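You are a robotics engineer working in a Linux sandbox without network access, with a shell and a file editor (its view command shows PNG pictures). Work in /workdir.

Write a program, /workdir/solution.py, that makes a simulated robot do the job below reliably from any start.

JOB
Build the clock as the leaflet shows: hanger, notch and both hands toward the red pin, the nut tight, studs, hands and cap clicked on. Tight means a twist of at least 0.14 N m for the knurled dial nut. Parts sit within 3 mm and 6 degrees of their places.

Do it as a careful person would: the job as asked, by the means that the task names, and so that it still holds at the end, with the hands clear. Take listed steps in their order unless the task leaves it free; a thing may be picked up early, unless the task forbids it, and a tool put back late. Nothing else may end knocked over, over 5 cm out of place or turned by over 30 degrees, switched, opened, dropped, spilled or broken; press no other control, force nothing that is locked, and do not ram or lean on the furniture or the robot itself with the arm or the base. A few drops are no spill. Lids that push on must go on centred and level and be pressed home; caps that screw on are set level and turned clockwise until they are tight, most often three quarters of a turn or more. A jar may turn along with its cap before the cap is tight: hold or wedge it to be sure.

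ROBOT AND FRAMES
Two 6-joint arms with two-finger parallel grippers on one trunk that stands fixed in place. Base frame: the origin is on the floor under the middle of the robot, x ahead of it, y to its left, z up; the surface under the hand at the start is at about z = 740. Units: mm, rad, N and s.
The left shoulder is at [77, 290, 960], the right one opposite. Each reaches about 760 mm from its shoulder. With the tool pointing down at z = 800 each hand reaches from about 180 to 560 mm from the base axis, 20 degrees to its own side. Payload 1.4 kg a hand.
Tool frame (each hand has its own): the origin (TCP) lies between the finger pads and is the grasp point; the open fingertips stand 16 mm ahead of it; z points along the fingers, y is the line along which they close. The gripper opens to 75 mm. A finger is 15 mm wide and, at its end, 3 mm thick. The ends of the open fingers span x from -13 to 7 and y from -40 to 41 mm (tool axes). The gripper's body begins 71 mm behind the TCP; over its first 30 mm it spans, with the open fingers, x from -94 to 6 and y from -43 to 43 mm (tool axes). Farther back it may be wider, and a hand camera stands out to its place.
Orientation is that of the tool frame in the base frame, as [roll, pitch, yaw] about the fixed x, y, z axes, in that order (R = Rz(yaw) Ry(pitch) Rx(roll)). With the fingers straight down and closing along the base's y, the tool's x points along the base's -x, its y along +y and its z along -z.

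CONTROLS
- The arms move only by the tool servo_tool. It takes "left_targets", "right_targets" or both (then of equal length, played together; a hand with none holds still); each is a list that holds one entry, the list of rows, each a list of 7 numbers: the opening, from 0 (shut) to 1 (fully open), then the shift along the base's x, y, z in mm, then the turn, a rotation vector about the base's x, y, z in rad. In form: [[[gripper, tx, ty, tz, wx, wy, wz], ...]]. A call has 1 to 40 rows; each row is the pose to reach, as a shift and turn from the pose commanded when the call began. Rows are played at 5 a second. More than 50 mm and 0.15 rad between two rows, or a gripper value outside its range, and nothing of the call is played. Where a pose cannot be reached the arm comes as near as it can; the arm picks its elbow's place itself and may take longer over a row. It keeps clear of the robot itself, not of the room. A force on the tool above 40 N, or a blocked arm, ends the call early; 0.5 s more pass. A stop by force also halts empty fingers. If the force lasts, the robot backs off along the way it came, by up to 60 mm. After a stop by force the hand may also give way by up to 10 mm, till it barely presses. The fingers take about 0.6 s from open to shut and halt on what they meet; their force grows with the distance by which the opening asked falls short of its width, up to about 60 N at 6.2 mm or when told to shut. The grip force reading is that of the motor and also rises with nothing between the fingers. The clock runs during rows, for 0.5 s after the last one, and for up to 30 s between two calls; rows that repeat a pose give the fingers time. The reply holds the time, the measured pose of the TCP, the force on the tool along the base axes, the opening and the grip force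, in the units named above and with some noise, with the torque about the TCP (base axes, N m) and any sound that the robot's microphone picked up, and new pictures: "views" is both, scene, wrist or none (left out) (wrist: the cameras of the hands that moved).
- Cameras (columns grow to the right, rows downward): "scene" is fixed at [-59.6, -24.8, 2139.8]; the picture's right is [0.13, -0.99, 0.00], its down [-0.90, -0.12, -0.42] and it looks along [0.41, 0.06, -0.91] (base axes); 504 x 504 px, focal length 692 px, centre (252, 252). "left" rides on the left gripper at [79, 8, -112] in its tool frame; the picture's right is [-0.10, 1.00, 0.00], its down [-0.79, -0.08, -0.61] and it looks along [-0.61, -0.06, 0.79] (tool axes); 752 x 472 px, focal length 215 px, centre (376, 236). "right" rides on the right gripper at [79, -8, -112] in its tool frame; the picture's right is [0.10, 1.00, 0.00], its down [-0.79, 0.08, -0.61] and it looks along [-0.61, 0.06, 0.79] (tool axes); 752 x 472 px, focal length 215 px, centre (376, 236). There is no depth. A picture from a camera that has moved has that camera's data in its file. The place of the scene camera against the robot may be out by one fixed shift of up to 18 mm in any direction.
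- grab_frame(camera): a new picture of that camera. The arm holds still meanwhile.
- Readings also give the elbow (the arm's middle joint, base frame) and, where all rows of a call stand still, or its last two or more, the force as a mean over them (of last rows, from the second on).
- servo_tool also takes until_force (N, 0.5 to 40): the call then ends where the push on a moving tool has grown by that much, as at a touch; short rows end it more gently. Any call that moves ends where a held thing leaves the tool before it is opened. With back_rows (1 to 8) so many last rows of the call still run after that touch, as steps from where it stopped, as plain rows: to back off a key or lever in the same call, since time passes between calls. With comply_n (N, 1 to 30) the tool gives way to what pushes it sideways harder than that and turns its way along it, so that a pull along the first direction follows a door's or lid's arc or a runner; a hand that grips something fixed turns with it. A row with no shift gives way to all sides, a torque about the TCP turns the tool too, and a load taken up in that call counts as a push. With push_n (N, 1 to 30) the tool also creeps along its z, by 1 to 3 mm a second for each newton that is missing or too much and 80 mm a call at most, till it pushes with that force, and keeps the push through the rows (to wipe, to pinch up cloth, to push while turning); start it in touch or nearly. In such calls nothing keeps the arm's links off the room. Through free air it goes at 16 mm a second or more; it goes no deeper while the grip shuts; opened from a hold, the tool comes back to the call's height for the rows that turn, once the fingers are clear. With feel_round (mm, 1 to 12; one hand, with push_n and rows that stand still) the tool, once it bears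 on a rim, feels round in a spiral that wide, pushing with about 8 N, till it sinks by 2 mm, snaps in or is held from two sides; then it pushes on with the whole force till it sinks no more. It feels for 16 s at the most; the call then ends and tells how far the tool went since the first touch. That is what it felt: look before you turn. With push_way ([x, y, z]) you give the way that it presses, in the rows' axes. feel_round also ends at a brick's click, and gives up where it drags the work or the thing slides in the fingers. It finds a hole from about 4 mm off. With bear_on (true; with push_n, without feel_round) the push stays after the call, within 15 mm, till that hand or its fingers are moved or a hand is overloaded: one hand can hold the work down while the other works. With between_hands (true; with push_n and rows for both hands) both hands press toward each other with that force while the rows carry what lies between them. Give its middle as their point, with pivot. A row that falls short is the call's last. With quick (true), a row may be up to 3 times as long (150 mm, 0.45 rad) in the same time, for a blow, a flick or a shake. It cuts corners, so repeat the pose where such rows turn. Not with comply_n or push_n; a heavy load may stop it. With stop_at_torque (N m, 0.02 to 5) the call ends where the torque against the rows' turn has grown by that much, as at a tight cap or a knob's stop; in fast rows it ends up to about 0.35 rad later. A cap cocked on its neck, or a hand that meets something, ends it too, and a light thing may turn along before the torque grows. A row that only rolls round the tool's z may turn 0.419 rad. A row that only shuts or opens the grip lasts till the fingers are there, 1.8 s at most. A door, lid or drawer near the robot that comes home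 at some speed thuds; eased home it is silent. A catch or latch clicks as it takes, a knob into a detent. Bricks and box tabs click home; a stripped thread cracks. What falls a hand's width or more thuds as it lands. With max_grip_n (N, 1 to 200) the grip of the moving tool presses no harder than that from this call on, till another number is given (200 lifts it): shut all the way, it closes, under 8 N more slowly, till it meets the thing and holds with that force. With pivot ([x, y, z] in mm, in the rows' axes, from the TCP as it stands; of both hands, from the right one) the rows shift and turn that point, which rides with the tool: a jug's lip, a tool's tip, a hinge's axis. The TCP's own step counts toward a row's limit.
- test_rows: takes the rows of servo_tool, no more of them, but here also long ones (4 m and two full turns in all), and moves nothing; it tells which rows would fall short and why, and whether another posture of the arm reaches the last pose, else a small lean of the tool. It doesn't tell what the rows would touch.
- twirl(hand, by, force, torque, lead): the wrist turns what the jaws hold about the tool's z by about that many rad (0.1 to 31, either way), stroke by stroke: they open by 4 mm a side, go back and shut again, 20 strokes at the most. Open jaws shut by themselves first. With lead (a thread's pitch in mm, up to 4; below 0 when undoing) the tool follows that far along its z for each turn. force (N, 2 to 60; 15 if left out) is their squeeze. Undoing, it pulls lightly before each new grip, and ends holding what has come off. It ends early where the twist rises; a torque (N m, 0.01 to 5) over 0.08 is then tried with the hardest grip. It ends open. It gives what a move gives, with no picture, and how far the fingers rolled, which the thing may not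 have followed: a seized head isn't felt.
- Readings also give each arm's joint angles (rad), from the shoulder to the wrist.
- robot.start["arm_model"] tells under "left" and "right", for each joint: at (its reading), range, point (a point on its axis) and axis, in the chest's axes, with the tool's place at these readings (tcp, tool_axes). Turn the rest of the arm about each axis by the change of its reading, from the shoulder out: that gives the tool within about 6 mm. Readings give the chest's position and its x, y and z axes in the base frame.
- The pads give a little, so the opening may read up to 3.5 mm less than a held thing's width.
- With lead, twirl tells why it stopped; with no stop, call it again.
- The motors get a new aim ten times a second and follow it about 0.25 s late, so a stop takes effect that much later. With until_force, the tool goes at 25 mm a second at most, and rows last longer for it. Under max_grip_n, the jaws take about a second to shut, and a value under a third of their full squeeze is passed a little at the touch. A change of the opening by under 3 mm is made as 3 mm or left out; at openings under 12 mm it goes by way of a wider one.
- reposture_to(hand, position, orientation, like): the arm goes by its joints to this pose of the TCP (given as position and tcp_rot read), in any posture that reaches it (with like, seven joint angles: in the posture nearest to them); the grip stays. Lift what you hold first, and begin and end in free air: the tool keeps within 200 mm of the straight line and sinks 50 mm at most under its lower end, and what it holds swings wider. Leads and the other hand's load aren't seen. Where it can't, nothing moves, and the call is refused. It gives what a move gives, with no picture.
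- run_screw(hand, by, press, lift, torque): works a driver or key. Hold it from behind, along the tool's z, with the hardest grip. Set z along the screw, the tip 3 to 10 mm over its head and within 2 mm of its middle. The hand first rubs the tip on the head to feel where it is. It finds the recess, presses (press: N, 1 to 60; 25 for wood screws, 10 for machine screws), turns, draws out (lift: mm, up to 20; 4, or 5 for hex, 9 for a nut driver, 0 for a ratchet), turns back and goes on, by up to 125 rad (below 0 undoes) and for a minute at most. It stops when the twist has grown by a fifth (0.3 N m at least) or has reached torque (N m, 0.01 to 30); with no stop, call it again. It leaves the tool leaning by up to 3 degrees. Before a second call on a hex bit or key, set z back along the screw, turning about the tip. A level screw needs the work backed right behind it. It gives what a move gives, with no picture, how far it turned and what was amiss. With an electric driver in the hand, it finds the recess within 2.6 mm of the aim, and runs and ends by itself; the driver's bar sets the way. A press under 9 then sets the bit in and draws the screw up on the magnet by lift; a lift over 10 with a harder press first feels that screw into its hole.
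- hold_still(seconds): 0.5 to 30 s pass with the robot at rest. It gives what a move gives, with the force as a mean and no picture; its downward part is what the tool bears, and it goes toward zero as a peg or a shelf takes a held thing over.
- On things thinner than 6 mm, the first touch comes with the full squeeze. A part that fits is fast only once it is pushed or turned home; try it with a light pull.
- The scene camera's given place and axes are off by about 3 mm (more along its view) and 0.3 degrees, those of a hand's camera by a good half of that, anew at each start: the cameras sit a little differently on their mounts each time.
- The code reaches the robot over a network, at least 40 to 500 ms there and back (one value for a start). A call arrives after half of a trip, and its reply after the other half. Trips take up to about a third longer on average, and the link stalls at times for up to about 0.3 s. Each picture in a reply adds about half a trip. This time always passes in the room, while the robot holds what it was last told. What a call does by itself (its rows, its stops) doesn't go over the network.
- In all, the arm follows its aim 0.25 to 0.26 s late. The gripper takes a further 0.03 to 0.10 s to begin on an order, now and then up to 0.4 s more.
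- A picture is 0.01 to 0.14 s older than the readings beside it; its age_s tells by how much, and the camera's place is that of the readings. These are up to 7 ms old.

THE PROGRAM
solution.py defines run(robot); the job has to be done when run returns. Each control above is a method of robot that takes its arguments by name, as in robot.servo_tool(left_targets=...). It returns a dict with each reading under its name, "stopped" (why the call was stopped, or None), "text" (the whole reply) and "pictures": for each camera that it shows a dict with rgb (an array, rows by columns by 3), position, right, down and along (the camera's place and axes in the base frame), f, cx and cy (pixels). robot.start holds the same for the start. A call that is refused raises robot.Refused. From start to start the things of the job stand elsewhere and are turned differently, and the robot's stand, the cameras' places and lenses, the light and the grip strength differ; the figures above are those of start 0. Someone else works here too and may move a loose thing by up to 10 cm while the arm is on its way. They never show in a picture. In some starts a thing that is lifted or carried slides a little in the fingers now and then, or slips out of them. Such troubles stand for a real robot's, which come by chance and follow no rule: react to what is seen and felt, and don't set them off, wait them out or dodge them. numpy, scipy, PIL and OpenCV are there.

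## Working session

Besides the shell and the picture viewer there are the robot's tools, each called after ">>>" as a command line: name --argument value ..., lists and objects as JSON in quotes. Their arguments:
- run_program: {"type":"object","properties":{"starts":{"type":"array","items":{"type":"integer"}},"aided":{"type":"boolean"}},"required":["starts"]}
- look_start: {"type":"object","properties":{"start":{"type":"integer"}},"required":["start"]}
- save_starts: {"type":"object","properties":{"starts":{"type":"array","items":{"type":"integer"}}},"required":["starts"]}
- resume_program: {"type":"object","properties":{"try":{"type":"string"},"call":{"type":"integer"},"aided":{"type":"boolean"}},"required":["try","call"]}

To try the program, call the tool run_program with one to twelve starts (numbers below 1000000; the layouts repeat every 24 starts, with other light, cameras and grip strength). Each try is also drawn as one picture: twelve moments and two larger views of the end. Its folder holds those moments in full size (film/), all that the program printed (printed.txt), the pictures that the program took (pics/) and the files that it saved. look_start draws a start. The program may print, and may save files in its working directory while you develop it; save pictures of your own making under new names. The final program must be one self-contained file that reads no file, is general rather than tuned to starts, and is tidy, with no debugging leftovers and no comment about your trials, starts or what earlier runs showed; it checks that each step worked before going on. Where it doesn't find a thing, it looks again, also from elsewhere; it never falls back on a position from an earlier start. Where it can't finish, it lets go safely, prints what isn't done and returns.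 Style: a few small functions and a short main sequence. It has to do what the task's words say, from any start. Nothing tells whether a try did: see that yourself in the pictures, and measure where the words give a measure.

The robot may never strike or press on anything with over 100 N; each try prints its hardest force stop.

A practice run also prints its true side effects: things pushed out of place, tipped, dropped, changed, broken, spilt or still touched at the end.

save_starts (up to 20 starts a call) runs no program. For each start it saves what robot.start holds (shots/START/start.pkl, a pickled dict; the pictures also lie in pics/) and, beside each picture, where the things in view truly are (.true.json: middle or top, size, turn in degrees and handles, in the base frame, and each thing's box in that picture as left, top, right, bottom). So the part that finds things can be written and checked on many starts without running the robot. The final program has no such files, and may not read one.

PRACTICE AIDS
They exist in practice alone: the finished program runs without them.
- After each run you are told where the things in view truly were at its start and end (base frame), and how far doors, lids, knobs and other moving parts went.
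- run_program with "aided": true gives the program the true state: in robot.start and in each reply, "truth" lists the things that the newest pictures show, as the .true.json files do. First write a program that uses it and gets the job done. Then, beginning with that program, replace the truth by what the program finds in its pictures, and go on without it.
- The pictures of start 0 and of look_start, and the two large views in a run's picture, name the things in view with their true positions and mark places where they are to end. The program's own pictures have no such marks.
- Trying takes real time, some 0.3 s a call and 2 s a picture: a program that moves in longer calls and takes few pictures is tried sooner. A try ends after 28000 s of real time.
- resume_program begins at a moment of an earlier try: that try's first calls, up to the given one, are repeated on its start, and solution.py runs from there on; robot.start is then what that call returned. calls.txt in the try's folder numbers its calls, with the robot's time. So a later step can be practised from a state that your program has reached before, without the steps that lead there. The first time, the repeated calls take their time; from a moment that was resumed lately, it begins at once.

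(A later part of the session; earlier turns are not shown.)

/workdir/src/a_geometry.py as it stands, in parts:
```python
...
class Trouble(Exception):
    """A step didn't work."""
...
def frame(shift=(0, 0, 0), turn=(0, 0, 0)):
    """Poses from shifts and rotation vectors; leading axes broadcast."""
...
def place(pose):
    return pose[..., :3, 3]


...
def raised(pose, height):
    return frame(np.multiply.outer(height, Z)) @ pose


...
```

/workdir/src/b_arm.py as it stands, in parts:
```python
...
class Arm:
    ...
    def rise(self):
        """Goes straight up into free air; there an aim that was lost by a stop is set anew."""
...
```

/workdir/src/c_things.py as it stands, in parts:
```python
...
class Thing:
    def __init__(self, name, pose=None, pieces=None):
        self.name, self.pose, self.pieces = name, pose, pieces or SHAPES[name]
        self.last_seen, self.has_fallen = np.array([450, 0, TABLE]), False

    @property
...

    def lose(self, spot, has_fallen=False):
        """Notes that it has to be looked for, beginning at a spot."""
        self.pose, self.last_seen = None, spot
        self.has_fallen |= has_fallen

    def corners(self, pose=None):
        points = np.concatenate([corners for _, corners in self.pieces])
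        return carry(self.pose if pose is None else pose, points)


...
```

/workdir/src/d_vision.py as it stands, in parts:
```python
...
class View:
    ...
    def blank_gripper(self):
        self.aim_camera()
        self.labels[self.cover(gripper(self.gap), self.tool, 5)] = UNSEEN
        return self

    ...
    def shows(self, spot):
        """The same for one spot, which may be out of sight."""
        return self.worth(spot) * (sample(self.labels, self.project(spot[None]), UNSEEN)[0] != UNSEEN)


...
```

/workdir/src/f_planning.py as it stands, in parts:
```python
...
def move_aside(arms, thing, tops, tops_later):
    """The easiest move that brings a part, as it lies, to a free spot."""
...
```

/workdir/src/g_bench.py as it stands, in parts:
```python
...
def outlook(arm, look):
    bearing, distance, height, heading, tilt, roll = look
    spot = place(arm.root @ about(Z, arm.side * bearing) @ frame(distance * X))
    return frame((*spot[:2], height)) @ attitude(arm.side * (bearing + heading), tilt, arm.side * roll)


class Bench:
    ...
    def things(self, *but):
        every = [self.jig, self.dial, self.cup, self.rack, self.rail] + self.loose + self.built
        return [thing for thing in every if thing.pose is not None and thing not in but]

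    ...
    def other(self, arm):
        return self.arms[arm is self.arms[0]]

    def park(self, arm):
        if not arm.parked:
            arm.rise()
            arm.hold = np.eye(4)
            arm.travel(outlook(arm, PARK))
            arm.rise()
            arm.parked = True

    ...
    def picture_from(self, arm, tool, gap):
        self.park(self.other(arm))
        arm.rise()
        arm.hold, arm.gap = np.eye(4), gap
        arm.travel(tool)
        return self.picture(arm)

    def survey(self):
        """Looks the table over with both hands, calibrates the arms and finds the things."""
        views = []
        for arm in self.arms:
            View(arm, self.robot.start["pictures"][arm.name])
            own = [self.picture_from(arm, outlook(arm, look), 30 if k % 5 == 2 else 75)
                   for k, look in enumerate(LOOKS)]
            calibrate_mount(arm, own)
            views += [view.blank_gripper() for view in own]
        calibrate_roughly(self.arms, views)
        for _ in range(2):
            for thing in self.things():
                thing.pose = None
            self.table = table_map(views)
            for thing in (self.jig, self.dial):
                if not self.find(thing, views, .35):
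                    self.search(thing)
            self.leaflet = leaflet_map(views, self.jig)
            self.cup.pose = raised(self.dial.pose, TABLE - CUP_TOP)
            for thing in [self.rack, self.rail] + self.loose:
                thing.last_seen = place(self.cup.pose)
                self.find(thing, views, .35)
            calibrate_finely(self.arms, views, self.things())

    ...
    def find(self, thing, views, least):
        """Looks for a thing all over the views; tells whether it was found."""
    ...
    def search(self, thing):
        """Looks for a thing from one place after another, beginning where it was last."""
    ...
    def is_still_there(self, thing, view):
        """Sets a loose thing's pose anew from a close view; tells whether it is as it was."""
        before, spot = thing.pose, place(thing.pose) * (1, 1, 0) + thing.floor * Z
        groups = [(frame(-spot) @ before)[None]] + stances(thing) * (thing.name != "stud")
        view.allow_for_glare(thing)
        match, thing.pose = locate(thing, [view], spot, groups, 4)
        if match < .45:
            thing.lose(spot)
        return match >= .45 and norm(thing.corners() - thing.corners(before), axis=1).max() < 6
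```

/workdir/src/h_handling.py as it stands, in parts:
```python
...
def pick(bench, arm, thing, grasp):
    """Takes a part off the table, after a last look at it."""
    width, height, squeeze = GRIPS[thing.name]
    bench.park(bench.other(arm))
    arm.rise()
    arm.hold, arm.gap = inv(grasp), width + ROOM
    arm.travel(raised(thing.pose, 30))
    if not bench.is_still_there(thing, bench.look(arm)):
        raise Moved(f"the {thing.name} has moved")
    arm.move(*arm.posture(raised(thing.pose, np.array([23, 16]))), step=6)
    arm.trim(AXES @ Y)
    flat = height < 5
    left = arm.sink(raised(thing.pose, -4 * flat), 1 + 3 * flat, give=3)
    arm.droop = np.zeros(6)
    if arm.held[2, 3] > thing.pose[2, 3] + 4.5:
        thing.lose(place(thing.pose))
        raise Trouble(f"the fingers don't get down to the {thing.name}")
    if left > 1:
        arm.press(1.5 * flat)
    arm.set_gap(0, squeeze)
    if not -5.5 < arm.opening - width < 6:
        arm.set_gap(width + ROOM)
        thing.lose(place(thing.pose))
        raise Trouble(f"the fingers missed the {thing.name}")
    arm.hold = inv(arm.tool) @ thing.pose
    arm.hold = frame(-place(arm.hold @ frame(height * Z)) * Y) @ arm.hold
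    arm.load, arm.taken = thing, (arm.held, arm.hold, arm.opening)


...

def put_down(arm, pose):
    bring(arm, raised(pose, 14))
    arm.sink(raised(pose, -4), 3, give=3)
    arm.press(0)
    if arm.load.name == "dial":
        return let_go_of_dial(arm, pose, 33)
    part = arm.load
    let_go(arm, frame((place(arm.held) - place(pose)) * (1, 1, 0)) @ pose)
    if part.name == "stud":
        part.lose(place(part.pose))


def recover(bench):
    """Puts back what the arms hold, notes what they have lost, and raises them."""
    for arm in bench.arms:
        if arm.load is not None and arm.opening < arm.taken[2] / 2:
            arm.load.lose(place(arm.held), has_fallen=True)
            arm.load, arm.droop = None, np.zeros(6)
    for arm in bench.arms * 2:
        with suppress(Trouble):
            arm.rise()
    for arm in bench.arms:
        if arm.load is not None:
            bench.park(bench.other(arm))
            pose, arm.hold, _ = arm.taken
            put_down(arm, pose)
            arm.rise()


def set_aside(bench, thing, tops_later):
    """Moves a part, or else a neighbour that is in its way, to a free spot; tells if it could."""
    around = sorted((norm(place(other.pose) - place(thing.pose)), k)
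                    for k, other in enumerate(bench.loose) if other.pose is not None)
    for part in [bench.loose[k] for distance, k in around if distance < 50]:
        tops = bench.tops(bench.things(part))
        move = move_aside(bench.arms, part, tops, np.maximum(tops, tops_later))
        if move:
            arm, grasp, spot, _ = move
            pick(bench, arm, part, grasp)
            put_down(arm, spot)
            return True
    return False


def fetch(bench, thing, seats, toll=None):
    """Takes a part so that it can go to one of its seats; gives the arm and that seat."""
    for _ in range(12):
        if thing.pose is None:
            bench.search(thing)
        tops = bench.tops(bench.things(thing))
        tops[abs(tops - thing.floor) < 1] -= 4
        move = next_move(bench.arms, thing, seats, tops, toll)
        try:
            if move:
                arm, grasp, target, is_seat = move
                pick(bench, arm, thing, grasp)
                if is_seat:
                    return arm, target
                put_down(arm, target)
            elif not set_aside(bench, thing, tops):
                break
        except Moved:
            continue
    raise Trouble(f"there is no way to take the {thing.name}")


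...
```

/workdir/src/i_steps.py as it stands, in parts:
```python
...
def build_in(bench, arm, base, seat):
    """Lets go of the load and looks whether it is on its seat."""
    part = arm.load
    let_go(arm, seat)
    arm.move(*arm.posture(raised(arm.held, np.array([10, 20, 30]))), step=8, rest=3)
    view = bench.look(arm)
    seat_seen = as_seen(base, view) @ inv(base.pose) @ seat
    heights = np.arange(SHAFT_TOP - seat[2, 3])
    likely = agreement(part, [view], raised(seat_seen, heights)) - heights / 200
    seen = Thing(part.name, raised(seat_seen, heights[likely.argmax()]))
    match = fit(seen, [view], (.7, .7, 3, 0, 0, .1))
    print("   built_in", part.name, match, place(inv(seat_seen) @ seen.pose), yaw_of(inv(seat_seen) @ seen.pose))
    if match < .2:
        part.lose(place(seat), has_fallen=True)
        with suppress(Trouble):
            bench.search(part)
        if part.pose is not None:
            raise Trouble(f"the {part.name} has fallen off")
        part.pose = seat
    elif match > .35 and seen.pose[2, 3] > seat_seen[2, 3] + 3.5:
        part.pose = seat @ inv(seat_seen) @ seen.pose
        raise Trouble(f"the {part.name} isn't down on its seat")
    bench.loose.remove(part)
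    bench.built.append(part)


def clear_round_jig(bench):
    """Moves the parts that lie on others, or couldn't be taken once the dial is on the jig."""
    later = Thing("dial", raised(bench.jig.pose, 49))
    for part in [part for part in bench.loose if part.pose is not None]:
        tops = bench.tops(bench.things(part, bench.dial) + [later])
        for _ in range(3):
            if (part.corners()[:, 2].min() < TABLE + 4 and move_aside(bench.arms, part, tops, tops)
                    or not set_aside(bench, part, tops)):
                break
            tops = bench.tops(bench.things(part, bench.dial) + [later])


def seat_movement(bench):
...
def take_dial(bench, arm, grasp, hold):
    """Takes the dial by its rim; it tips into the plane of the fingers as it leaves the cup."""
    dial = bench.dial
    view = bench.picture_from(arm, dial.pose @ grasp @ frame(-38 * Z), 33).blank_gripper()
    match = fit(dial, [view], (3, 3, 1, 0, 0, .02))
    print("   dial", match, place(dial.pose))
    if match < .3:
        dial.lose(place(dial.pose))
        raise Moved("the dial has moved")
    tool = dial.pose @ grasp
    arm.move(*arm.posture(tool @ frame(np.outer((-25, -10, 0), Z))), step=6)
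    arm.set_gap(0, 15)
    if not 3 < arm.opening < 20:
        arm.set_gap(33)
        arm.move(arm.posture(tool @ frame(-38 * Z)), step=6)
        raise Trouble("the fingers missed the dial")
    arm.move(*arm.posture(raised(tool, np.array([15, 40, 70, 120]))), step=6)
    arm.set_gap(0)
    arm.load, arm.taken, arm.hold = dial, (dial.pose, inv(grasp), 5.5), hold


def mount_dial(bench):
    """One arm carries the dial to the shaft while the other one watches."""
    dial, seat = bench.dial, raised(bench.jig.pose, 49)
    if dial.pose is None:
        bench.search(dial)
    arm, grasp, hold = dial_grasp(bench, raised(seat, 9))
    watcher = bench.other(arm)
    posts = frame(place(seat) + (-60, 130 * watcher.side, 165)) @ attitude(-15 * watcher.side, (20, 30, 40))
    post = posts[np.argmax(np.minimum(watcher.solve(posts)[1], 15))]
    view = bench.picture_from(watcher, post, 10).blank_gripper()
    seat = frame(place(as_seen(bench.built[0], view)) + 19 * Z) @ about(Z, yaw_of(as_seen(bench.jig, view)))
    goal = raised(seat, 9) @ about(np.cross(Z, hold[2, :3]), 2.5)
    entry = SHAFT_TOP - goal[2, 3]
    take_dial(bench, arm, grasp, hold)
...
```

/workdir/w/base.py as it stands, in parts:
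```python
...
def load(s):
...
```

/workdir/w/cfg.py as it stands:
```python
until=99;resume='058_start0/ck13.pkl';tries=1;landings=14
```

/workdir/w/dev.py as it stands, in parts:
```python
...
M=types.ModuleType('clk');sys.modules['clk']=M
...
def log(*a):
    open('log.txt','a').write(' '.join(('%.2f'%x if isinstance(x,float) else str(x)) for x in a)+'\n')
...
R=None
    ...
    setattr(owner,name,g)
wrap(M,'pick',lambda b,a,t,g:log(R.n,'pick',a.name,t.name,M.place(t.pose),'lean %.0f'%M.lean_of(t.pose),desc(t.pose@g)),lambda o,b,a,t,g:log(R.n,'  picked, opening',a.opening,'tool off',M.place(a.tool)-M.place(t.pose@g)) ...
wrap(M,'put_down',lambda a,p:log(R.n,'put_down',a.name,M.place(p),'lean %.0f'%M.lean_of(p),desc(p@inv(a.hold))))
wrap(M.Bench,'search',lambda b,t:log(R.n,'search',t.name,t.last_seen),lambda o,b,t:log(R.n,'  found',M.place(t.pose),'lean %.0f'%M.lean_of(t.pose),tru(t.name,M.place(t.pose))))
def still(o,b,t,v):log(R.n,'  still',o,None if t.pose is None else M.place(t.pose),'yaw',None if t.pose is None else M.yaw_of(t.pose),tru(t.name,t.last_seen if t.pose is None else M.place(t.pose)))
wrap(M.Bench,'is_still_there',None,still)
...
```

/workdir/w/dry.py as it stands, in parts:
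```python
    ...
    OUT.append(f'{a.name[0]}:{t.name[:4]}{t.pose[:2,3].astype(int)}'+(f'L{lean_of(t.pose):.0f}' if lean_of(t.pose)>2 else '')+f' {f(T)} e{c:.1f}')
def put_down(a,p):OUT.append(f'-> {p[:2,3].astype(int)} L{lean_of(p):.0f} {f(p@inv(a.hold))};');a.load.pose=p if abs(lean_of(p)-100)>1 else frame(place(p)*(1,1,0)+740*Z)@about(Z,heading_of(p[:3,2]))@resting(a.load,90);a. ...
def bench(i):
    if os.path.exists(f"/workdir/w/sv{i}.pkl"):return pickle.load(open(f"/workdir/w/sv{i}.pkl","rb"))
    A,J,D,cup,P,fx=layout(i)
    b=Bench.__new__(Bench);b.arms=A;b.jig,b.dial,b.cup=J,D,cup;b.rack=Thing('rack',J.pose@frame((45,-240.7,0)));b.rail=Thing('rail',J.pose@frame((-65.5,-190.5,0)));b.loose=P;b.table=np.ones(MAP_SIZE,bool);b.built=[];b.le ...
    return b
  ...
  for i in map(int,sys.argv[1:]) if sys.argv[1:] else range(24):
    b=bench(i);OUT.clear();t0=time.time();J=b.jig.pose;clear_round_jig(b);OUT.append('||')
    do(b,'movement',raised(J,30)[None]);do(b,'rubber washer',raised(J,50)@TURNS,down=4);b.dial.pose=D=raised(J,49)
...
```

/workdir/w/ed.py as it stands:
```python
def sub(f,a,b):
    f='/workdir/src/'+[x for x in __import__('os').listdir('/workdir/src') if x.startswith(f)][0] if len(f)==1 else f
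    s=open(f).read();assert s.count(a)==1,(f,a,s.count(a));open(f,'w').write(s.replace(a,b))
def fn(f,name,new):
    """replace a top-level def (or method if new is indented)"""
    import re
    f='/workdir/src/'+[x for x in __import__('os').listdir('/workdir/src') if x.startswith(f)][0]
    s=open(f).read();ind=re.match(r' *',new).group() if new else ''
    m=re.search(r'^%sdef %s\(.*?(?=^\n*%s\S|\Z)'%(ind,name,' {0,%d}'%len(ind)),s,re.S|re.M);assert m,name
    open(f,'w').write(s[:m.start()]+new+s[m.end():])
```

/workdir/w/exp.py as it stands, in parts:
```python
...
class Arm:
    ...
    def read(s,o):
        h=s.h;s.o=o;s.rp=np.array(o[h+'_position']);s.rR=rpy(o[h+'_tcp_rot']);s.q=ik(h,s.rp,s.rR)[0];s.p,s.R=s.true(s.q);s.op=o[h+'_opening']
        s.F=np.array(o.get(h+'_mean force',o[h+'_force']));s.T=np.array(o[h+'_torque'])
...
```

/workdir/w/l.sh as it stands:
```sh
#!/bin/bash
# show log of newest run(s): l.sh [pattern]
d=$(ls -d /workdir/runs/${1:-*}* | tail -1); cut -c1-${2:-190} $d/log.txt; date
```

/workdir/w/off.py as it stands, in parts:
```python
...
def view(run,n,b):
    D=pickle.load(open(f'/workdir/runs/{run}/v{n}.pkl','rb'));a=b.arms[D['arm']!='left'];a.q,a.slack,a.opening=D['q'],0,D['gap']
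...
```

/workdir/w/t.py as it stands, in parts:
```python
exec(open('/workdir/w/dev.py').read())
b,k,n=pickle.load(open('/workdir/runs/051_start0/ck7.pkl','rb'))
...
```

```bash
cd /workdir; cat > /tmp/e1.py <<'EOF'
exec(open('/workdir/w/ed.py').read())
sub('c','''        self.last_seen, self.has_fallen = np.array([450, 0, TABLE]), False
''','''        self.has_fallen = False
''')
sub('c','''    def lose(self, spot, has_fallen=False):
        """Notes that it has to be looked for, beginning at a spot."""
        self.pose, self.last_seen = None, spot
        self.has_fallen |= has_fallen

''','')
sub('g','''                    self.search(thing)
            self.leaflet''','''                    self.search(thing, (450, 0))
            self.leaflet''')
sub('g','''                thing.last_seen = place(self.cup.pose)
''','')
fn('g','search','''    def search(self, thing, spot):
        """Looks for a thing from one place after another, beginning near a spot."""
        tour = [(arm, outlook(arm, look)) for arm in self.arms for look in LOOKS]
        tour.sort(key=lambda stop: norm(place(stop[1] @ frame(60 * Z))[:2] - spot[:2]))
        thing.pose, views = None, []
        for arm, tool in tour:
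            views.append(self.picture_from(arm, tool, 60).blank_gripper())
            if self.find(thing, views, max(.62 - .03 * len(views), .35)):
                if thing.name != "stud" or sum(view.shows(place(thing.pose)) for view in views) > 1.7:
                    return
        thing.pose = None
        raise Trouble(f"the {thing.name} can't be found")
''')
sub('g','''            thing.lose(spot)
''','''            self.search(thing, spot)
''')
sub('h','''        thing.lose(place(thing.pose))
        raise Trouble(f"the fingers don't''','''        bench.search(thing, place(thing.pose))
        raise Trouble(f"the fingers don't''')
sub('h','''        thing.lose(place(thing.pose))
        raise Trouble(f"the fingers missed''','''        bench.search(thing, place(thing.pose))
        raise Trouble(f"the fingers missed''')
sub('h','def put_down(arm, pose):','def put_down(bench, arm, pose):')
sub('h','''        part.lose(place(part.pose))
''','''        bench.search(part, place(pose))
''')
fn('h','recover','''def recover(bench):
    """Raises the arms, puts back what they hold and looks for what they have lost."""
    dropped = []
    for arm in bench.arms:
        if arm.load is not None and arm.opening < arm.taken[2] / 2:
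            dropped.append((arm.load, place(arm.held)))
            arm.load.has_fallen, arm.load, arm.droop = True, None, np.zeros(6)
    for arm in bench.arms * 2:
        with suppress(Trouble):
            arm.rise()
    for thing, spot in dropped:
        bench.search(thing, spot)
    for arm in bench.arms:
        if arm.load is not None:
            bench.park(bench.other(arm))
            pose, arm.hold, _ = arm.taken
            put_down(bench, arm, pose)
''')
sub('h','put_down(arm, spot)','put_down(bench, arm, spot)')
sub('h','put_down(arm, target)','put_down(bench, arm, target)')
sub('h','''            bench.search(thing)
        tops''','''            bench.search(thing, place(bench.cup.pose))
        tops''')
sub('i','''        part.lose(place(seat), has_fallen=True)
        with suppress(Trouble):
            bench.search(part)
''','''        part.has_fallen = True
        with suppress(Trouble):
            bench.search(part, place(seat))
''')
sub('i','''        dial.lose(place(dial.pose))
''','''        bench.search(dial, place(dial.pose))
''')
sub('i','''        bench.search(dial)
''','''        bench.search(dial, place(bench.cup.pose))
''')
fn('i','clear_round_jig','''def clear_round_jig(bench):
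    """Moves the parts that lie on others, or couldn't be taken once the dial is on the jig."""
    later = Thing("dial", raised(bench.jig.pose, 49))
    for part in [part for part in bench.loose if part.pose is not None]:
        for _ in range(4):
            tops = bench.tops(bench.things(part, bench.dial) + [later])
            if part.corners()[:, 2].min() < TABLE + 4 and move_aside(bench.arms, part, tops, tops):
                break
            with suppress(Moved):
                if not set_aside(bench, part, tops):
                    break
''')
sub('/workdir/w/dev.py',"lambda a,p:log(R.n,'put_down'","lambda b,a,p:log(R.n,'put_down'")
sub('/workdir/w/dev.py',"lambda b,t:log(R.n,'search',t.name,t.last_seen),lambda o,b,t:","lambda b,t,s:log(R.n,'search',t.name,np.array(s)),lambda o,b,t,s:")
sub('/workdir/w/dev.py',"t.last_seen if t.pose is None else M.place(t.pose)","M.place(t.pose)")
sub('/workdir/w/dry.py',"def put_down(a,p)","def put_down(b,a,p)")
EOF
python3 /tmp/e1.py; grep -n "lose(\|last_seen" src/*.py w/dev.py w/base.py w/p1.py; cat w/base.py | head -30; (timeout 500 python3 w/sv.py 3 8 12 &  timeout 500 python3 w/dry.py 2 5 7 11 13 18 21 22 23; wait)
```

```text
import os;os.environ['OPENBLAS_NUM_THREADS']='1';os.environ['OMP_NUM_THREADS']='1'
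import sys,pickle,json,glob,time
for f in sorted(glob.glob('/workdir/src/*.py')):exec(compile(open(f).read(),f,'exec'))
np.set_printoptions(precision=2,suppress=True,linewidth=200)
SURVEYS={int(p.split('start')[1].split('/')[0]):p for p in sorted(glob.glob('/workdir/runs/04[23]_*/survey.pkl'))}
def raw(s):
    st,L=pickle.load(open(SURVEYS[s],'rb'))
    for l in L:l['rgb']=cv2.imdecode(l['pic']['rgb'],1)
    T={(t['name'],tuple(t['centre'])):t for o in [st]+L for t in o['truth']}
    return st,L,list(T.values())
def load(s):
    st,L,T=raw(s)
    class Rb:start=st
    A={h:Arm(Rb,h) for h in('left','right')};W=[]
    for h,a in A.items():
        View(a,{**st['pictures'][h],'rgb':cv2.imread(SURVEYS[s].replace('survey.pkl',f'pics/000_{h}.png'))[...,::-1].copy()})
    for l in L:
        a=A[l['h']];a.q,a.slack,a.opening=l['q'],l['slack'],l['op'];W.append(View(a,{**l['pic'],'rgb':l['rgb']}))
    return list(A.values()),W,T
PAL=np.full((1024,3),(90,60,90),'u1')
for k_,c_ in dict(table=(60,140,60),teal=(0,160,200),wood=(160,110,60),grey=(170,170,170),white=(255,255,255),black=(0,0,0),brass=(220,200,0),orange=(255,120,0),red=(255,0,0)).items():PAL[np.arange(1024)&LABEL[k_]>0]=c_
PAL[LABEL['grey']|LABEL['black']]=70;PAL[1]=(200,0,200)
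def draw(v,things,box_=None,sc=3,lab=False,reach=2):
    im=PAL[v.labels] if lab else v.rgb
    x0,y0,x1,y1=box_ or (0,0,752,472);im=cv2.copyMakeBorder(im,200,200,200,200,0)[y0+200:y1+200,x0+200:x1+200]
    im=cv2.resize(im,None,fx=sc,fy=sc,interpolation=cv2.INTER_NEAREST if lab else cv2.INTER_CUBIC)
    P=lambda p:tuple((((p-(x0,y0)+.5)*sc-.5)*8).clip(-1e5,1e5).astype(int).tolist())
    for t in things:
        for _,c in t.pieces:
            px=v.project(carry(t.pose,c));cv2.polylines(im,[np.array([P(p) for p in px[hull_of(px)]])],True,(255,0,255),1,cv2.LINE_AA,3)
2 [518   1] 16s || l:hour[512 275] -12/40 e0.5 -> [298   0] L0 -100/40; r:hour[298   0] 100/29 e0.4 => 10/29 | l:minu[666 147] -2/40 e1.0 -> [298   0] L0 -110/40; r:minu[298   0] 120/29 e0.6 => 0/29 |
5 [520 150] 13s || r:stud[543 -36] 0/39 e4.2 => 29/39 |
3 28s [563.8  104.77 740.  ] leaflet [ 710. -700.] [898. 698.] []
7 [559 148] 14s l:cap[710 157] -40/49 e4.1 -> [426 -40] L0 -40/49; || l:stud[520  53] 50/45 e5.9 => -29/44 |
11 [569   3] 16s || r:stud[ 768 -239] 31/50 R-16 e4.3 -> [426  42] L0 61/50 R-16; r:stud[426  42] 50/29 e0.2 => 30/29 | l:hour[462 127] 23/24 e0.4 -> [336 -62] L0 -90/25; r:hour[336 -62] 90/34 e0.5 => 20/34 |
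13 [520 150] 16s l:stud[509 226] 90/15 e1.7 -> [266  48] L0 -50/15; ||
    [('stud', [4.0, -1.0, -0.0], 90, 92)] [ 158. -576.] [898. 698.]
8 53s [513.97  94.44 740.  ] leaflet [ 662. -700.] [898. 698.] []
18 [514 150] 14s l:cap[428 127] -10/29 e0.2 -> [350  96] L0 -40/29; ||
21 [508 -49] 21s || r:stud[ 508 -162] 90/34 e1.0 -> [366   2] L0 49/34; l:stud[366   2] -50/29 e0.1 => -29/29 | r:stud[ 547 -189]L90 91/15 e2.8 -> [355 -74] L50 70/54; r:stud[355 -74]L50 70/0 e1.3 => 60/49 | l:cap[647 -29] -36/46 R-15 e3.9 -> [400  64] L0 -36/46 R-15; r:cap[400  64] 50/34 e0.3 => 60/34 |
22 [ 511 -148] 16s || r:stud[ 270 -372]L90 69/-29 e5.2 => 29/59 |
    [('stud', [-3.0, -1.0, 0.0], 180, 180), ('stud', [-7.0, -1.0, 0.0], 0, 0)] [ 104. -588.] [898. 698.]
12 49s [509.35  49.56 740.  ] leaflet [ 656. -700.] [898. 698.] []
    [('stud', [-2.0, -1.0, 2.0], 50, 48)] [ 104. -632.] [898. 698.]
23 [522 147] 17s r:stud[578  73] 80/49 e6.7 -> [376 -64] L0 49/49; || l:stud[684 122] -50/50 e5.5 => -19/49 |
```

```bash
cd /workdir; echo "until=99" > w/cfg.py; cat > w/build.py <<'EOF'
import glob,re
s=''.join(open(f).read() for f in sorted(glob.glob('/workdir/src/*.py')))
s=re.sub(r'^ *print\("   (?:[^\n]*,\n)?[^\n]*\n','',s,flags=re.M)
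open('/workdir/w/final.py','w').write(s);compile(s,'final','exec')
print(len(s.split('\n')),'lines; prints:',re.findall(r'print\(.*',s),'long:',[k+1 for k,l in enumerate(s.split('\n')) if len(l)>110])
EOF
python3 w/build.py; cat solution.py
```

```text
1586 lines; prints: ['print(things, margin=0):', 'print(others)', 'print(trouble)', 'print("Not done: " + ", ".join(name for name, _ in to_do) if to_do else "The clock is built.")'] long: [849, 986, 992, 1561]
exec(open('/workdir/w/dev.py').read())
```

>>> run_program --starts '[69]' --aided true

```text
start 69: the program ran to its end; ended at 1375 s after 435 calls; force stops 0; side effects: none; picture: runs/060_start69/film.png
truly, at the start (base frame, mm): clock movement middle [379.0, 105.0, 769.0], turned 4.0 degrees; poured dial middle [575.0, 185.0, 795.0], turned -125.0 degrees; rubber washer middle [513.0, -240.0, 741.0], turned 175.0 degrees; brass washer middle [398.0, -190.0, 741.0], turned -176.0 degrees; knurled dial nut middle [456.0, -379.0, 744.0], turned 86.0 degrees; hour stud middle [339.0, -247.0, 747.0], turned -154.0 degrees; hour stud middle [558.0, -183.0, 747.0], turned 2.0 degrees; hour stud middle [520.0, -163.0, 747.0], turned 4.0 degrees; hour stud middle [682.0, -386.0, 747.0], turned 121.0 degrees; short hour hand middle [539.0, 305.0, 744.0], turned -97.0 degrees; long minute hand middle [481.0, 100.0, 744.0], turned -103.0 degrees; centre cap middle [659.0, -31.0, 745.0], turned 54.0 degrees
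truly, at the end (base frame, mm): clock movement middle [531.0, -50.0, 799.0], turned -91.0 degrees; poured dial middle [519.0, -50.0, 792.0], turned -91.0 degrees; brass washer middle [520.0, -50.0, 796.0], turned -25.0 degrees; knurled dial nut middle [520.0, -50.0, 801.0], turned 120.0 degrees; hour stud middle [339.0, -247.0, 747.0], turned -154.0 degrees; hour stud middle [558.0, -183.0, 747.0], turned 2.0 degrees; hour stud middle [520.0, 16.0, 797.0], turned -22.0 degrees; hour stud middle [682.0, -386.0, 747.0], turned 121.0 degrees; short hour hand middle [539.0, 305.0, 744.0], turned -97.0 degrees; long minute hand middle [481.0, 100.0, 744.0], turned -103.0 degrees; centre cap middle [659.0, -31.0, 745.0], turned 54.0 degrees
the dial isn't on its seat
the dial doesn't find its seat
the right arm stopped: stopped in row 3 (right hand): the held thing left the tool; the commanded pose is now the measured one
there is no way to take the stud
there is no way to take the stud
there is no way to take the stud
there is no way to take the stud
END at step 9 of 15 calls 435 time 1375.0 real 1105
```

```bash
cd /workdir; w/l.sh 060 220
```

```text
===== 0 finding the parts call 0 time 0 real 0
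    jig [507.1 -48.8 740. ] yaw 0.1 lean 0
    dial [562.  187.1 792. ] yaw -34.9 lean 0
    cup [561.8 187.2 740. ] yaw -34.9 lean 0
    rack [ 552.7 -289.3  740. ] yaw 0.2 lean 0
    rail [ 442.3 -239.8  740. ] yaw 0.3 lean 0
    movement [366.6  95.9 740. ] yaw 93.7 lean 0
    minute hand [436.4 109.1 740. ] yaw -13.5 lean 0
    hour hand [506.6 309.9 740. ] yaw -6.8 lean 0
    rubber washer [ 500.2 -239.   740. ] yaw 0.0 lean 0
    nut [ 443.9 -379.2  740. ] yaw 0.0 lean 0
    brass washer [ 386.  -189.9  740. ] yaw 0.0 lean 0
    cap [646.7 -29.4 740. ] yaw 0.0 lean 0
    stud [ 507.3 -162.2  740. ] yaw 0.0 lean 0
    stud [ 670.4 -386.   740. ] yaw 0.0 lean 0
    stud [ 545.9 -189.5  746.9] yaw 90.5 lean 90
    stud [ 326.1 -246.4  740. ] yaw 0.0 lean 0
    missing []
===== 1 making room call 74 time 181.40 real 147
===== 2 the movement call 74 time 181.40 real 151
74 pick right movement [366.6  95.9 740. ] lean 0 [366.1  91.9 777. ] h84 t30 r0
76   still True [365.5  97.4 740. ] yaw 93.94 TRUE [379.0, 105.0, 769.0] yaw 4.0 tilt 0
79     sink r [-1.8 -1.8 -0.1] F [-0.3, 0.2, 0.9]
80   picked, opening 6.10 tool off [-1.2 -1.1 -0.3]
80 line_up right [501.8 -47.8 806.7] h-10 t30 r0 spare 78
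83   hold change [ 0.1 -0.1 -0.2] 0.1 deg seat change [ 0.3 -0.1 -0.3] held [504.7 -51.6 793.4] TRUE [529.0, -53.0, 822.0] yaw -90.0 tilt 1
##    movement [ 0.8 -0.   0.1]
##    built_in movement 0.61 [ 1.9  0.5 -0.6] 0.05
92   built [507.1 -48.8 770. ] TRUE [532.0, -50.0, 799.0] yaw -90.0 tilt 0
===== 3 the rubber washer call 92 time 252.20 real 189
93 pick right rubber washer [ 500.2 -239.   740. ] lean 0 [ 496.2 -239.7  757.3] h10 t30 r0
95   still True [ 502.  -238.6  740. ] yaw 0.00 TRUE [513.0, -240.0, 741.0] yaw 175.0 tilt 0
99     sink r [-0.4 -1.6  3.8] F [-1.5, -1.2, 6.6]
100     press r 1.50 [ 501.3 -240.2  740.3] F [3.2, 0.3, 0.6] 
101   picked, opening 20.80 tool off [-0.7 -1.6  0.3]
101 line_up right [502.7 -51.3 807.6] h30 t30 r0 spare 98
104   hold change [0.5 0.3 0.5] -0.0 deg seat change [ 0.3 -0.4 -0.5] held [505.2 -48.5 843.3] TRUE [519.0, -49.0, 844.0] yaw -172.0 tilt 0
111     sink r [-1.4  0.3  0.3] F [-0.7, 0.1, 1.2]
##    built_in rubber washer 0.66 [-0.9  1.1  0.5] -0.00
114   built [507.1 -48.8 786. ] TRUE [519.0, -50.0, 787.0] yaw -172.0 tilt 0
===== 4 the dial call 114 time 297.40 real 218
##    dial 0.66 [564.5 185.9 791.4]
##    dial in hand 0.78 [-5.2  3.3 -0.3] [-0.3  0.4 -0. ] off [-6.3 -3.3 71.2] [-0.5  1.6 -0.3]
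##    dial in hand 0.76 [-0.3  0.3  0.6] [ 0.3 -0.1 -0. ] off [-0.8 -2.2 58.9] [ 0.3 -0.2 -0. ]
138     sink r [ 2.   0.3 11.8] F [-1.5, -0.4, 1.8]
141     sink r [-0.9  2.9  0.1] F [-1.9, -0.7, -0.5]
##    dial on 0.73 [-2.2  0.9  2.1] [-0.1  0.1  0.7]
## the dial isn't on its seat
##    dial 0.53 [507.9 -52.2 787.2]
##    dial in hand 0.75 [-1.   1.5 -1. ] [-0.   0.1  2. ] off [-1.9  5.6 66.1] [0.5 1.3 2.5]
##    dial in hand 0.78 [0.5 0.2 0.1] [ 0.2 -0.1  0.2] off [ 0.7  1.9 58. ] [-0.  -0.2 -0. ]
168     sink l [ 2.2 -1.   9.8] F [-3.7, 0.3, 3.1]
169     sink l [ 0.6 -0.   9.9] F [-0.4, 0.3, 1.0]
170     sink l [-0.4 -0.4 10.4] F [-1.9, 0.5, 1.3]
171     sink l [-0.6 -0.4 10.6] F [-2.9, 1.3, 2.3]
172     sink l [-1.4 -0.2 10.9] F [-0.6, 0.2, 1.6]
173     sink l [-1.2  1.3 10.5] F [1.0, -0.8, 0.7]
174     sink l [ 0.6  1.7 10.9] F [-0.2, 0.1, 1.7]
175     sink l [ 2.2  1.3 10.1] F [1.2, -0.3, 1.7]
176     sink l [ 2.2 -0.2 10.6] F [-1.1, -0.3, 1.7]
177     sink l [-0.3 -2.  10. ] F [-1.5, 1.3, 2.8]
178     sink l [-0.  -2.5 10.4] F [-1.9, -0.2, 2.8]
179     sink l [ 0.6 -2.7  9.6] F [2.6, 0.5, -0.2]
180     sink l [-1.7 -2.6 10.8] F [2.1, 0.3, 1.1]
181     sink l [ 0.2 -2.4 10.4] F [0.6, -0.4, 1.6]
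182     sink l [-0.5  2.1 10.9] F [2.0, -0.6, 0.2]
183     sink l [-0.9  2.1 11. ] F [-1.9, -0.4, 1.8]
184     sink l [-2.   0.9 10.2] F [0.8, -0.2, 1.1]
185     sink l [-0.  -1.4  9.9] F [1.3, 0.5, -0.1]
186     sink l [-2.1 -1.6 10.5] F [0.0, 0.7, 1.8]
187     sink l [-1.1 -1.4 10.1] F [0.2, 0.6, 1.4]
188     sink l [ 0.2  1.5 10.2] F [1.3, -0.7, 1.3]
189     sink l [ 2.3  1.2 10. ] F [-2.1, -0.2, 1.1]
190     sink l [3.4 0.7 9.9] F [1.4, -1.1, 0.9]
191     sink l [ 1.1 -1.4  9.9] F [-3.6, 0.8, 2.6]
## the dial doesn't find its seat
193 put_down left [507.9 -52.2 787.2] lean 0 [498.1  30.5 792.9] h7 t0 r-63
195     sink l [ -0.1 -11.3  51.1] F [-0.7, -0.9, 6.4]
196     press l 0 [506.7 -64.2 838.8] F [0.9, -1.0, 1.3] 
##    dial 0.56 [510.1 -49.5 786.9]
##    dial in hand 0.78 [-3.6  1.2 -0.1] [-0.3  0.4 -1.9] off [-4.1 -2.6 68.8] [-0.4  1.3 -2.2]
##    dial in hand 0.75 [0.7 0.3 0.3] [ 0.1 -0.1  0. ] off [-0.  -1.8 56.5] [0.1 0.2 0.1]
219     sink r [ 2.2 -2.  18.2] F [-2.1, 0.6, 1.5]
222     sink r [1.5 0.6 9.3] F [-1.3, 0.0, 1.8]
226     sink r [-0.1  0.   0.6] F [-0.7, 0.8, 1.0]
##    dial on 0.76 [-0.3 -0.5  0.8] [-0.3  0.   0.6]
===== 5 the brass washer call 229 time 697.10 real 528
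230 pick right brass washer [ 386.  -189.9  740. ] lean 0 [ 383.3 -190.9  757.6] h20 t25 r0
233   still True [ 388.  -189.5  740. ] yaw 0.00 TRUE [398.0, -190.0, 741.0] yaw -176.0 tilt 0
236     sink r [-1.4 -0.3  3.8] F [-0.4, -0.7, 5.4]
237     press r 1.50 [ 386.4 -189.8  740.2] F [0.5, 0.8, 0.4] 
238   picked, opening 19.80 tool off [-1.7 -0.2  0.2]
238 line_up right [504.8 -52.8 816.9] h60 t25 r0 spare 64
   !! 239 stopped in row 3 (right hand): the held thing left the tool; the commanded pose is now the measured one None 
## the right arm stopped: stopped in row 3 (right hand): the held thing left the tool; the commanded pose is now the measured one
241 search brass washer [ 389.3 -187.4  764.2]
243   found [ 384.3 -189.9  740. ] lean 0 TRUE [396.0, -190.0, 741.0] yaw 175.0 tilt 0
243 pick right brass washer [ 384.3 -189.9  740. ] lean 0 [ 381.6 -190.9  757.6] h20 t25 r0
245   still True [ 386.4 -189.3  740. ] yaw 0.00 TRUE [396.0, -190.0, 741.0] yaw 175.0 tilt 0
248     sink r [-2.4  0.2  3.9] F [-2.1, 0.0, 4.6]
249     press r 1.50 [ 383.9 -189.1  740.2] F [2.1, 0.9, 1.0] 
250   picked, opening 19.80 tool off [-2.7 -0.1  0.1]
250 line_up right [504.4 -53.5 816.8] h60 t25 r0 spare 65
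253   hold change [ 0.3  0.4 -0.2] -0.0 deg seat change [-0.7 -1.7  0.5] held [504.8 -47.9 839.4] TRUE [517.0, -50.0, 840.0] yaw -144.0 tilt 1
259     sink r [ 1.   0.8 -3. ] F [0.1, 1.6, 0.4]
##    built_in brass washer 0.83 [ 0.4 -0.   0.6] 0.00
262   built [507.1 -48.8 795. ] TRUE [520.0, -51.0, 796.0] yaw -143.0 tilt 0
===== 6 the nut call 262 time 774.10 real 571
263 pick right nut [ 443.9 -379.2  740. ] lean 0 [ 439.9 -378.5  759. ] h-10 t30 r0
265   still True [ 445.9 -380.1  740. ] yaw 0.00 TRUE [456.0, -379.0, 744.0] yaw 86.0 tilt 0
268     sink r [-0.2 -1.9  0.5] F [0.5, -0.4, 0.8]
269   picked, opening 19.50 tool off [-0.1 -1.9  0.1]
269 line_up right [505.1 -52.1 819.6] h60 t30 r-0 spare 83
272   hold change [ 0.  -0.3  0.2] -0.0 deg seat change [-0.5 -2.3  0.3] held [504.3 -49.5 841.9] TRUE [517.0, -50.0, 846.0] yaw 157.0 tilt 0
279     sink r [0.7 0.3 1.6] F [-0.1, 0.7, 2.4]
##    built_in nut 0.45 [-0.4 -0.1  0.7] -0.00
282   built [507.1 -48.8 802.5] TRUE [520.0, -51.0, 807.0] yaw 158.0 tilt 0
===== 7 tightening the nut call 282 time 817.10 real 601
##    stroke 0.02 False
##    stroke 0.01 False
##    stroke 0.04 False
##    stroke 0.08 False
##    stroke 0.01 False
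##    stroke 0.06 False
##    stroke 0.00 False
##    stroke 0.02 False
##    stroke 0.06 False
##    stroke 0.08 False
##    stroke 0.05 False
##    stroke 0.04 False
##    stroke 0.03 False
##    stroke 0.03 False
   !! 346 stopped in row 6 (right hand): the torque grew by the amount asked; the commanded pose is now the measured one None 
##    stroke -0.07 True
##    twist 0.15
##    twist 0.13
##    twist 0.29
##    twist 0.37
===== 8 stud 1 call 354 time 1114.60 real 914
356 pick right stud [ 507.3 -162.2  740. ] lean 0 [ 507.3 -167.4  766.6] h90 t35 r0
358   still True [ 508.3 -160.5  740. ] yaw 0.00 TRUE [520.0, -163.0, 747.0] yaw 4.0 tilt 0
361     sink r [-2.   1.3 -0.3] F [-0.3, 0.4, 0.9]
362   picked, opening 11.80 tool off [-1.2  1.4 -0.2]
362 put_down right [364.   2. 740.] lean 0 [361.6  -1.  766.4] h50 t35 r0
366     sink r [0.6 1.9 3.6] F [-1.5, -0.3, 3.2]
367     press r 0 [364.7   3.9 740.2] F [-0.3, 0.1, -0.6] 
368 search stud [364.   2. 740.]
381   found [361.3   1.3 740. ] lean 0 TRUE [374.0, 0.0, 747.0] yaw -36.0 tilt 0
381 pick left stud [361.3   1.3 740. ] lean 0 [358.7   4.4 767. ] h-50 t30 r0
383   still True [362.2   0.3 740. ] yaw 0.00 TRUE [374.0, 0.0, 747.0] yaw -36.0 tilt 0
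385     sink l [ 0.2  1.9 -0.5] F [-1.5, 0.7, 0.6]
386   picked, opening 12.20 tool off [ 1.9 -0.5  1.5]
386 line_up left [504.8  18.7 818.5] h-30 t30 r-0 spare 83
389   hold change [ 0.6 -0.9  1.4] 0.0 deg seat change [-0.2  1.2 -0.2] held [508.2  19.  808.8] TRUE [523.0, 16.0, 816.0] yaw -21.0 tilt 5
390     can_follow True [458.9 -99.3 812. ] h60 t40 r0
392     sink r [ 1.4  2.8 13.1] F [-0.1, -0.5, 3.9]
393     press r 10 [464.  -88.2 796.8] F [0.3, -0.2, 8.8] 
395     sink l [-0.3  0.5  4.7] F [-0.7, -0.1, 5.0]
   !! 396 None snap 
396     push l 23 moved [ 0.1  0.1 -0.4] snap
397     press r 0 [466.1 -86.5 799.9] F [0.7, -0.3, 0.6] 
##    built_in stud 0.49 [-0.9  0.8  0.2] -0.00
400   built [506.9  17.4 790. ] TRUE [520.0, 16.0, 797.0] yaw -22.0 tilt 0
===== 9 stud 2 call 400 time 1247.70 real 1012
402 pick right stud [ 545.9 -189.5  746.9] lean 90 [ 545.9 -182.8  760.5] h91 t15 r0
405 search stud [ 545.9 -189.5  740. ]
417   found [ 545.6 -189.8  746.9] lean 90 TRUE [558.0, -183.0, 747.0] yaw 2.0 tilt 92
417   still False [ 545.6 -189.8  746.9] yaw 88.99 TRUE [558.0, -183.0, 747.0] yaw 2.0 tilt 92
417 pick right stud [ 545.6 -189.8  746.9] lean 90 [ 545.7 -183.2  760.5] h89 t15 r0
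419 search stud [ 545.6 -189.8  740. ]
431   found [ 545.6 -189.9  746.9] lean 90 TRUE [558.0, -183.0, 747.0] yaw 2.0 tilt 92
431   still False [ 545.6 -189.9  746.9] yaw 88.59 TRUE [558.0, -183.0, 747.0] yaw 2.0 tilt 92
431 pick right stud [ 545.6 -189.9  746.9] lean 90 [ 545.8 -183.3  760.5] h89 t15 r0
433   still False [ 545.7 -197.8  746.9] yaw 85.29 TRUE [558.0, -183.0, 747.0] yaw 2.0 tilt 92
## there is no way to take the stud
## there is no way to take the stud
## there is no way to take the stud
## there is no way to take the stud
## END at step 9 of 15 calls 435 time 1375.00 real 1105
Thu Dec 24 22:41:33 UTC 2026
```

View /workdir/runs/060_start69/film.png

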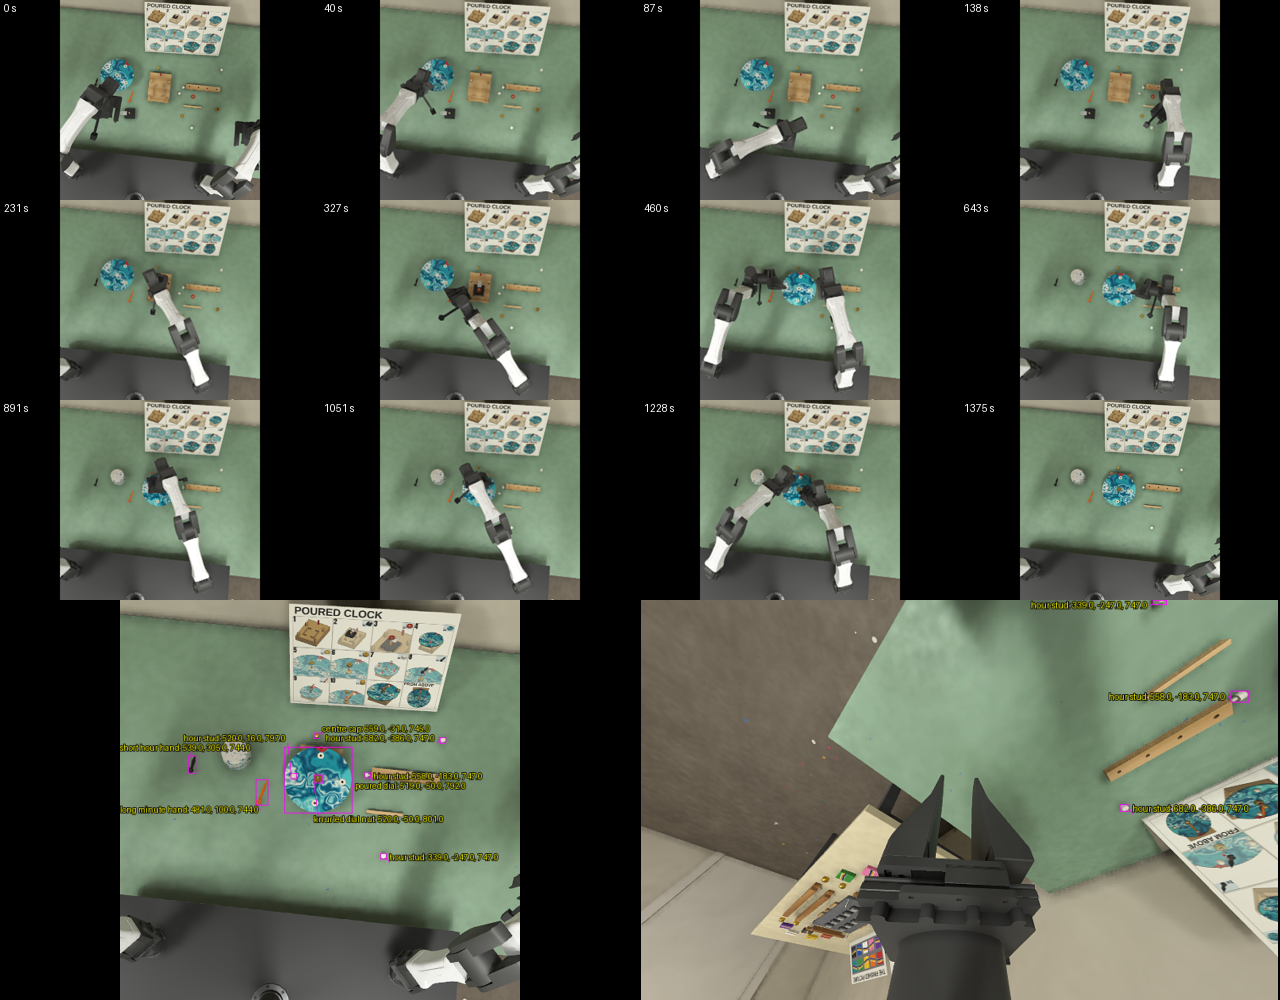

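```bash
cd /workdir; cat w/vv.py; ls runs/060_start69/ | tr '\n' ' '; python3 w/vv.py 060_start69 404 419 433
```

```text
# vv.py RUN call[:name] ... -> crops with fitted outlines (w/a.png); 'F' suffix = full picture
exec(open('/workdir/w/base.py').read())
d=sorted(glob.glob('/workdir/runs/'+sys.argv[1]+'*'))[-1];ims=[]
def getview(d,n):
    D=pickle.load(open(f'{d}/v{n}.pkl','rb'));v=View.__new__(View);v.rgb=cv2.imdecode(D['rgb'],1);v.camera,v.focus,v.middle,v.tool,v.gap=D['camera'],D['f'],D['mid'],D['tool'],D['gap'];return v,D
for a in sys.argv[2:]:
    full=a.endswith('F');v,D=getview(d,a.rstrip('F'))
    print(a,[(n,round(float(o),2),place(p).round(1).tolist()) for n,p,o in D['fits']])
    T=[Thing(n,p) for n,p,o in D['fits']];small=[t for t in T if t.name not in('dial','jig')] or T
    if full:ims.append(draw(v,T,sc=1,reach=0));continue
    p=v.project(small[0].corners());c=(p.min(0)+p.max(0))/2;r=int(min(np.ptp(p,axis=0).max()/2+22,190));c=np.clip(c,(0,0),(751,471)).astype(int)
    B=(c[0]-r,c[1]-r,c[0]+r,c[1]+r);ims+=[draw(v,[],B,300/2/r),draw(v,small[:1]+[t for t in T if t not in small],B,300/2/r,reach=0)]
sheet(ims,2 if full else 4)
calls.txt ck1.pkl ck2.pkl ck3.pkl ck4.pkl ck5.pkl ck6.pkl ck7.pkl ck8.pkl ck9.pkl film film.png log.txt pics printed.txt solution.py times.txt v104.pkl v114.pkl v118.pkl v121.pkl v128.pkl v131.pkl v144.pkl v148.pkl v151.pkl v158.pkl v161.pkl v201.pkl v204.pkl v211.pkl v214.pkl v229.pkl v233.pkl v243.pkl v245.pkl v253.pkl v262.pkl v265.pkl v272.pkl v282.pkl v285.pkl v358.pkl v372.pkl v383.pkl v389.pkl v400.pkl v405.pkl v408.pkl v410.pkl v417.pkl v419.pkl v422.pkl v424.pkl v431.pkl v433.pkl v76.pkl v83.pkl v92.pkl v95.pkl Traceback (most recent call last):
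  File "/workdir/w/vv.py", line 7, in <module>
    full=a.endswith('F');v,D=getview(d,a.rstrip('F'))
                             ~~~~~~~^^^^^^^^^^^^^^^^^
  File "/workdir/w/vv.py", line 5, in getview
    D=pickle.load(open(f'{d}/v{n}.pkl','rb'));v=View.__new__(View);v.rgb=cv2.imdecode(D['rgb'],1);v.camera,v.focus,v.middle,v.tool,v.gap=D['camera'],D['f'],D['mid'],D['tool'],D['gap'];return v,D
                  ~~~~^^^^^^^^^^^^^^^^^^^^^^
FileNotFoundError: [Errno 2] No such file or directory: '/workdir/runs/060_start69/v404.pkl'
```

View /workdir/w/a.png

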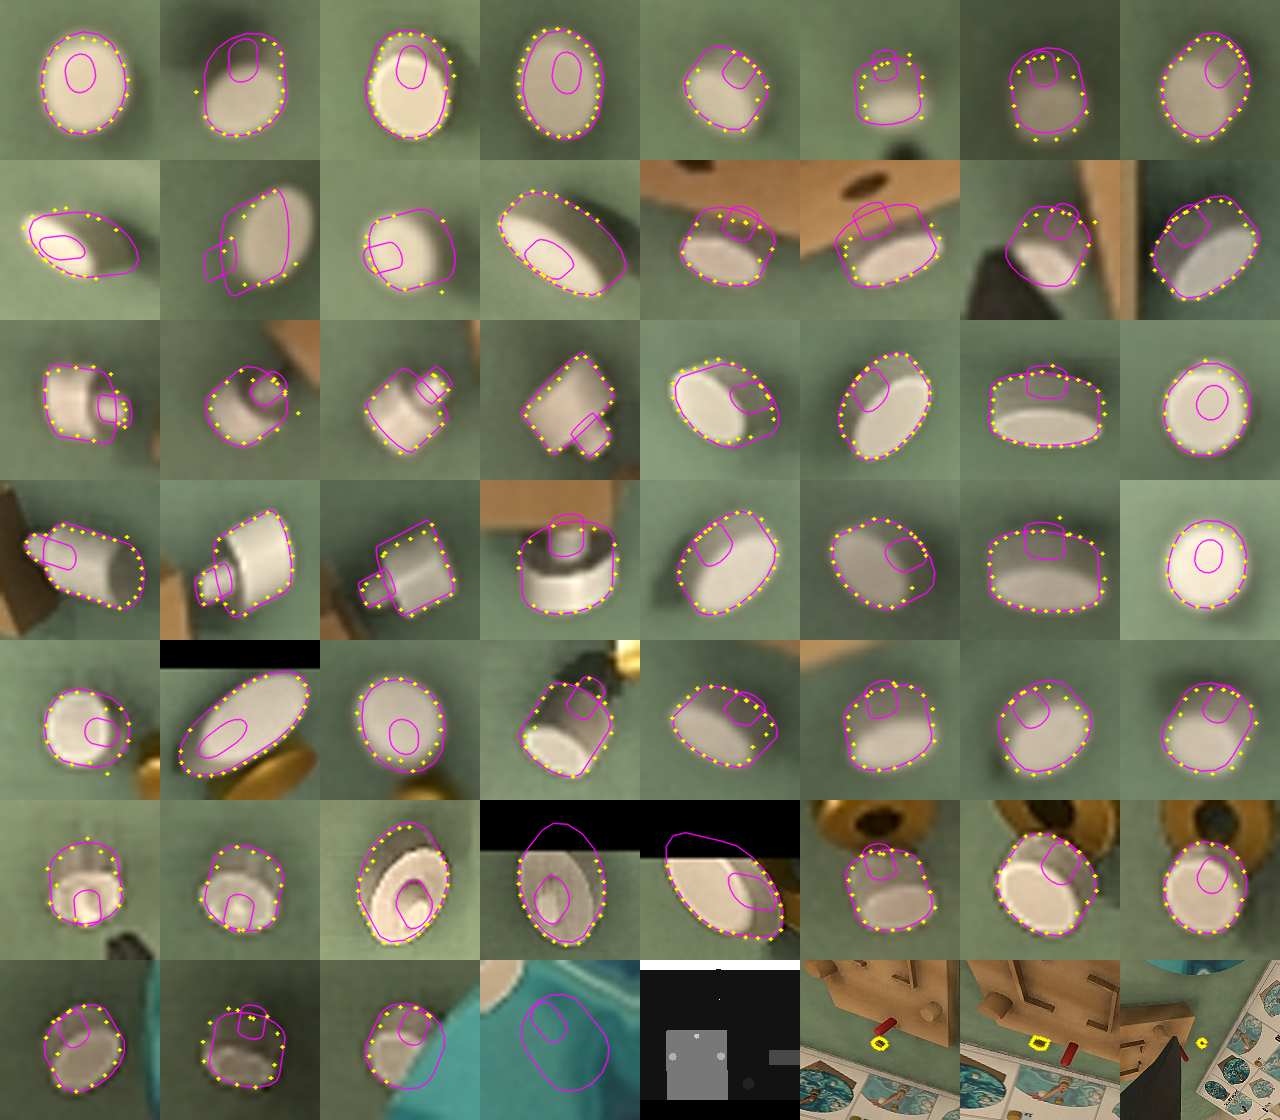

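```bash
cd /workdir; python3 w/vv.py 060_start69 405 419 433 358
```

```text
405 [('stud', 0.45, [543.4, -196.3, 746.9])]
419 [('stud', 0.42, [545.7, -196.8, 746.9])]
433 [('stud', 0.51, [545.7, -197.8, 746.9])]
358 [('stud', 0.86, [508.3, -160.5, 740.0])]
```

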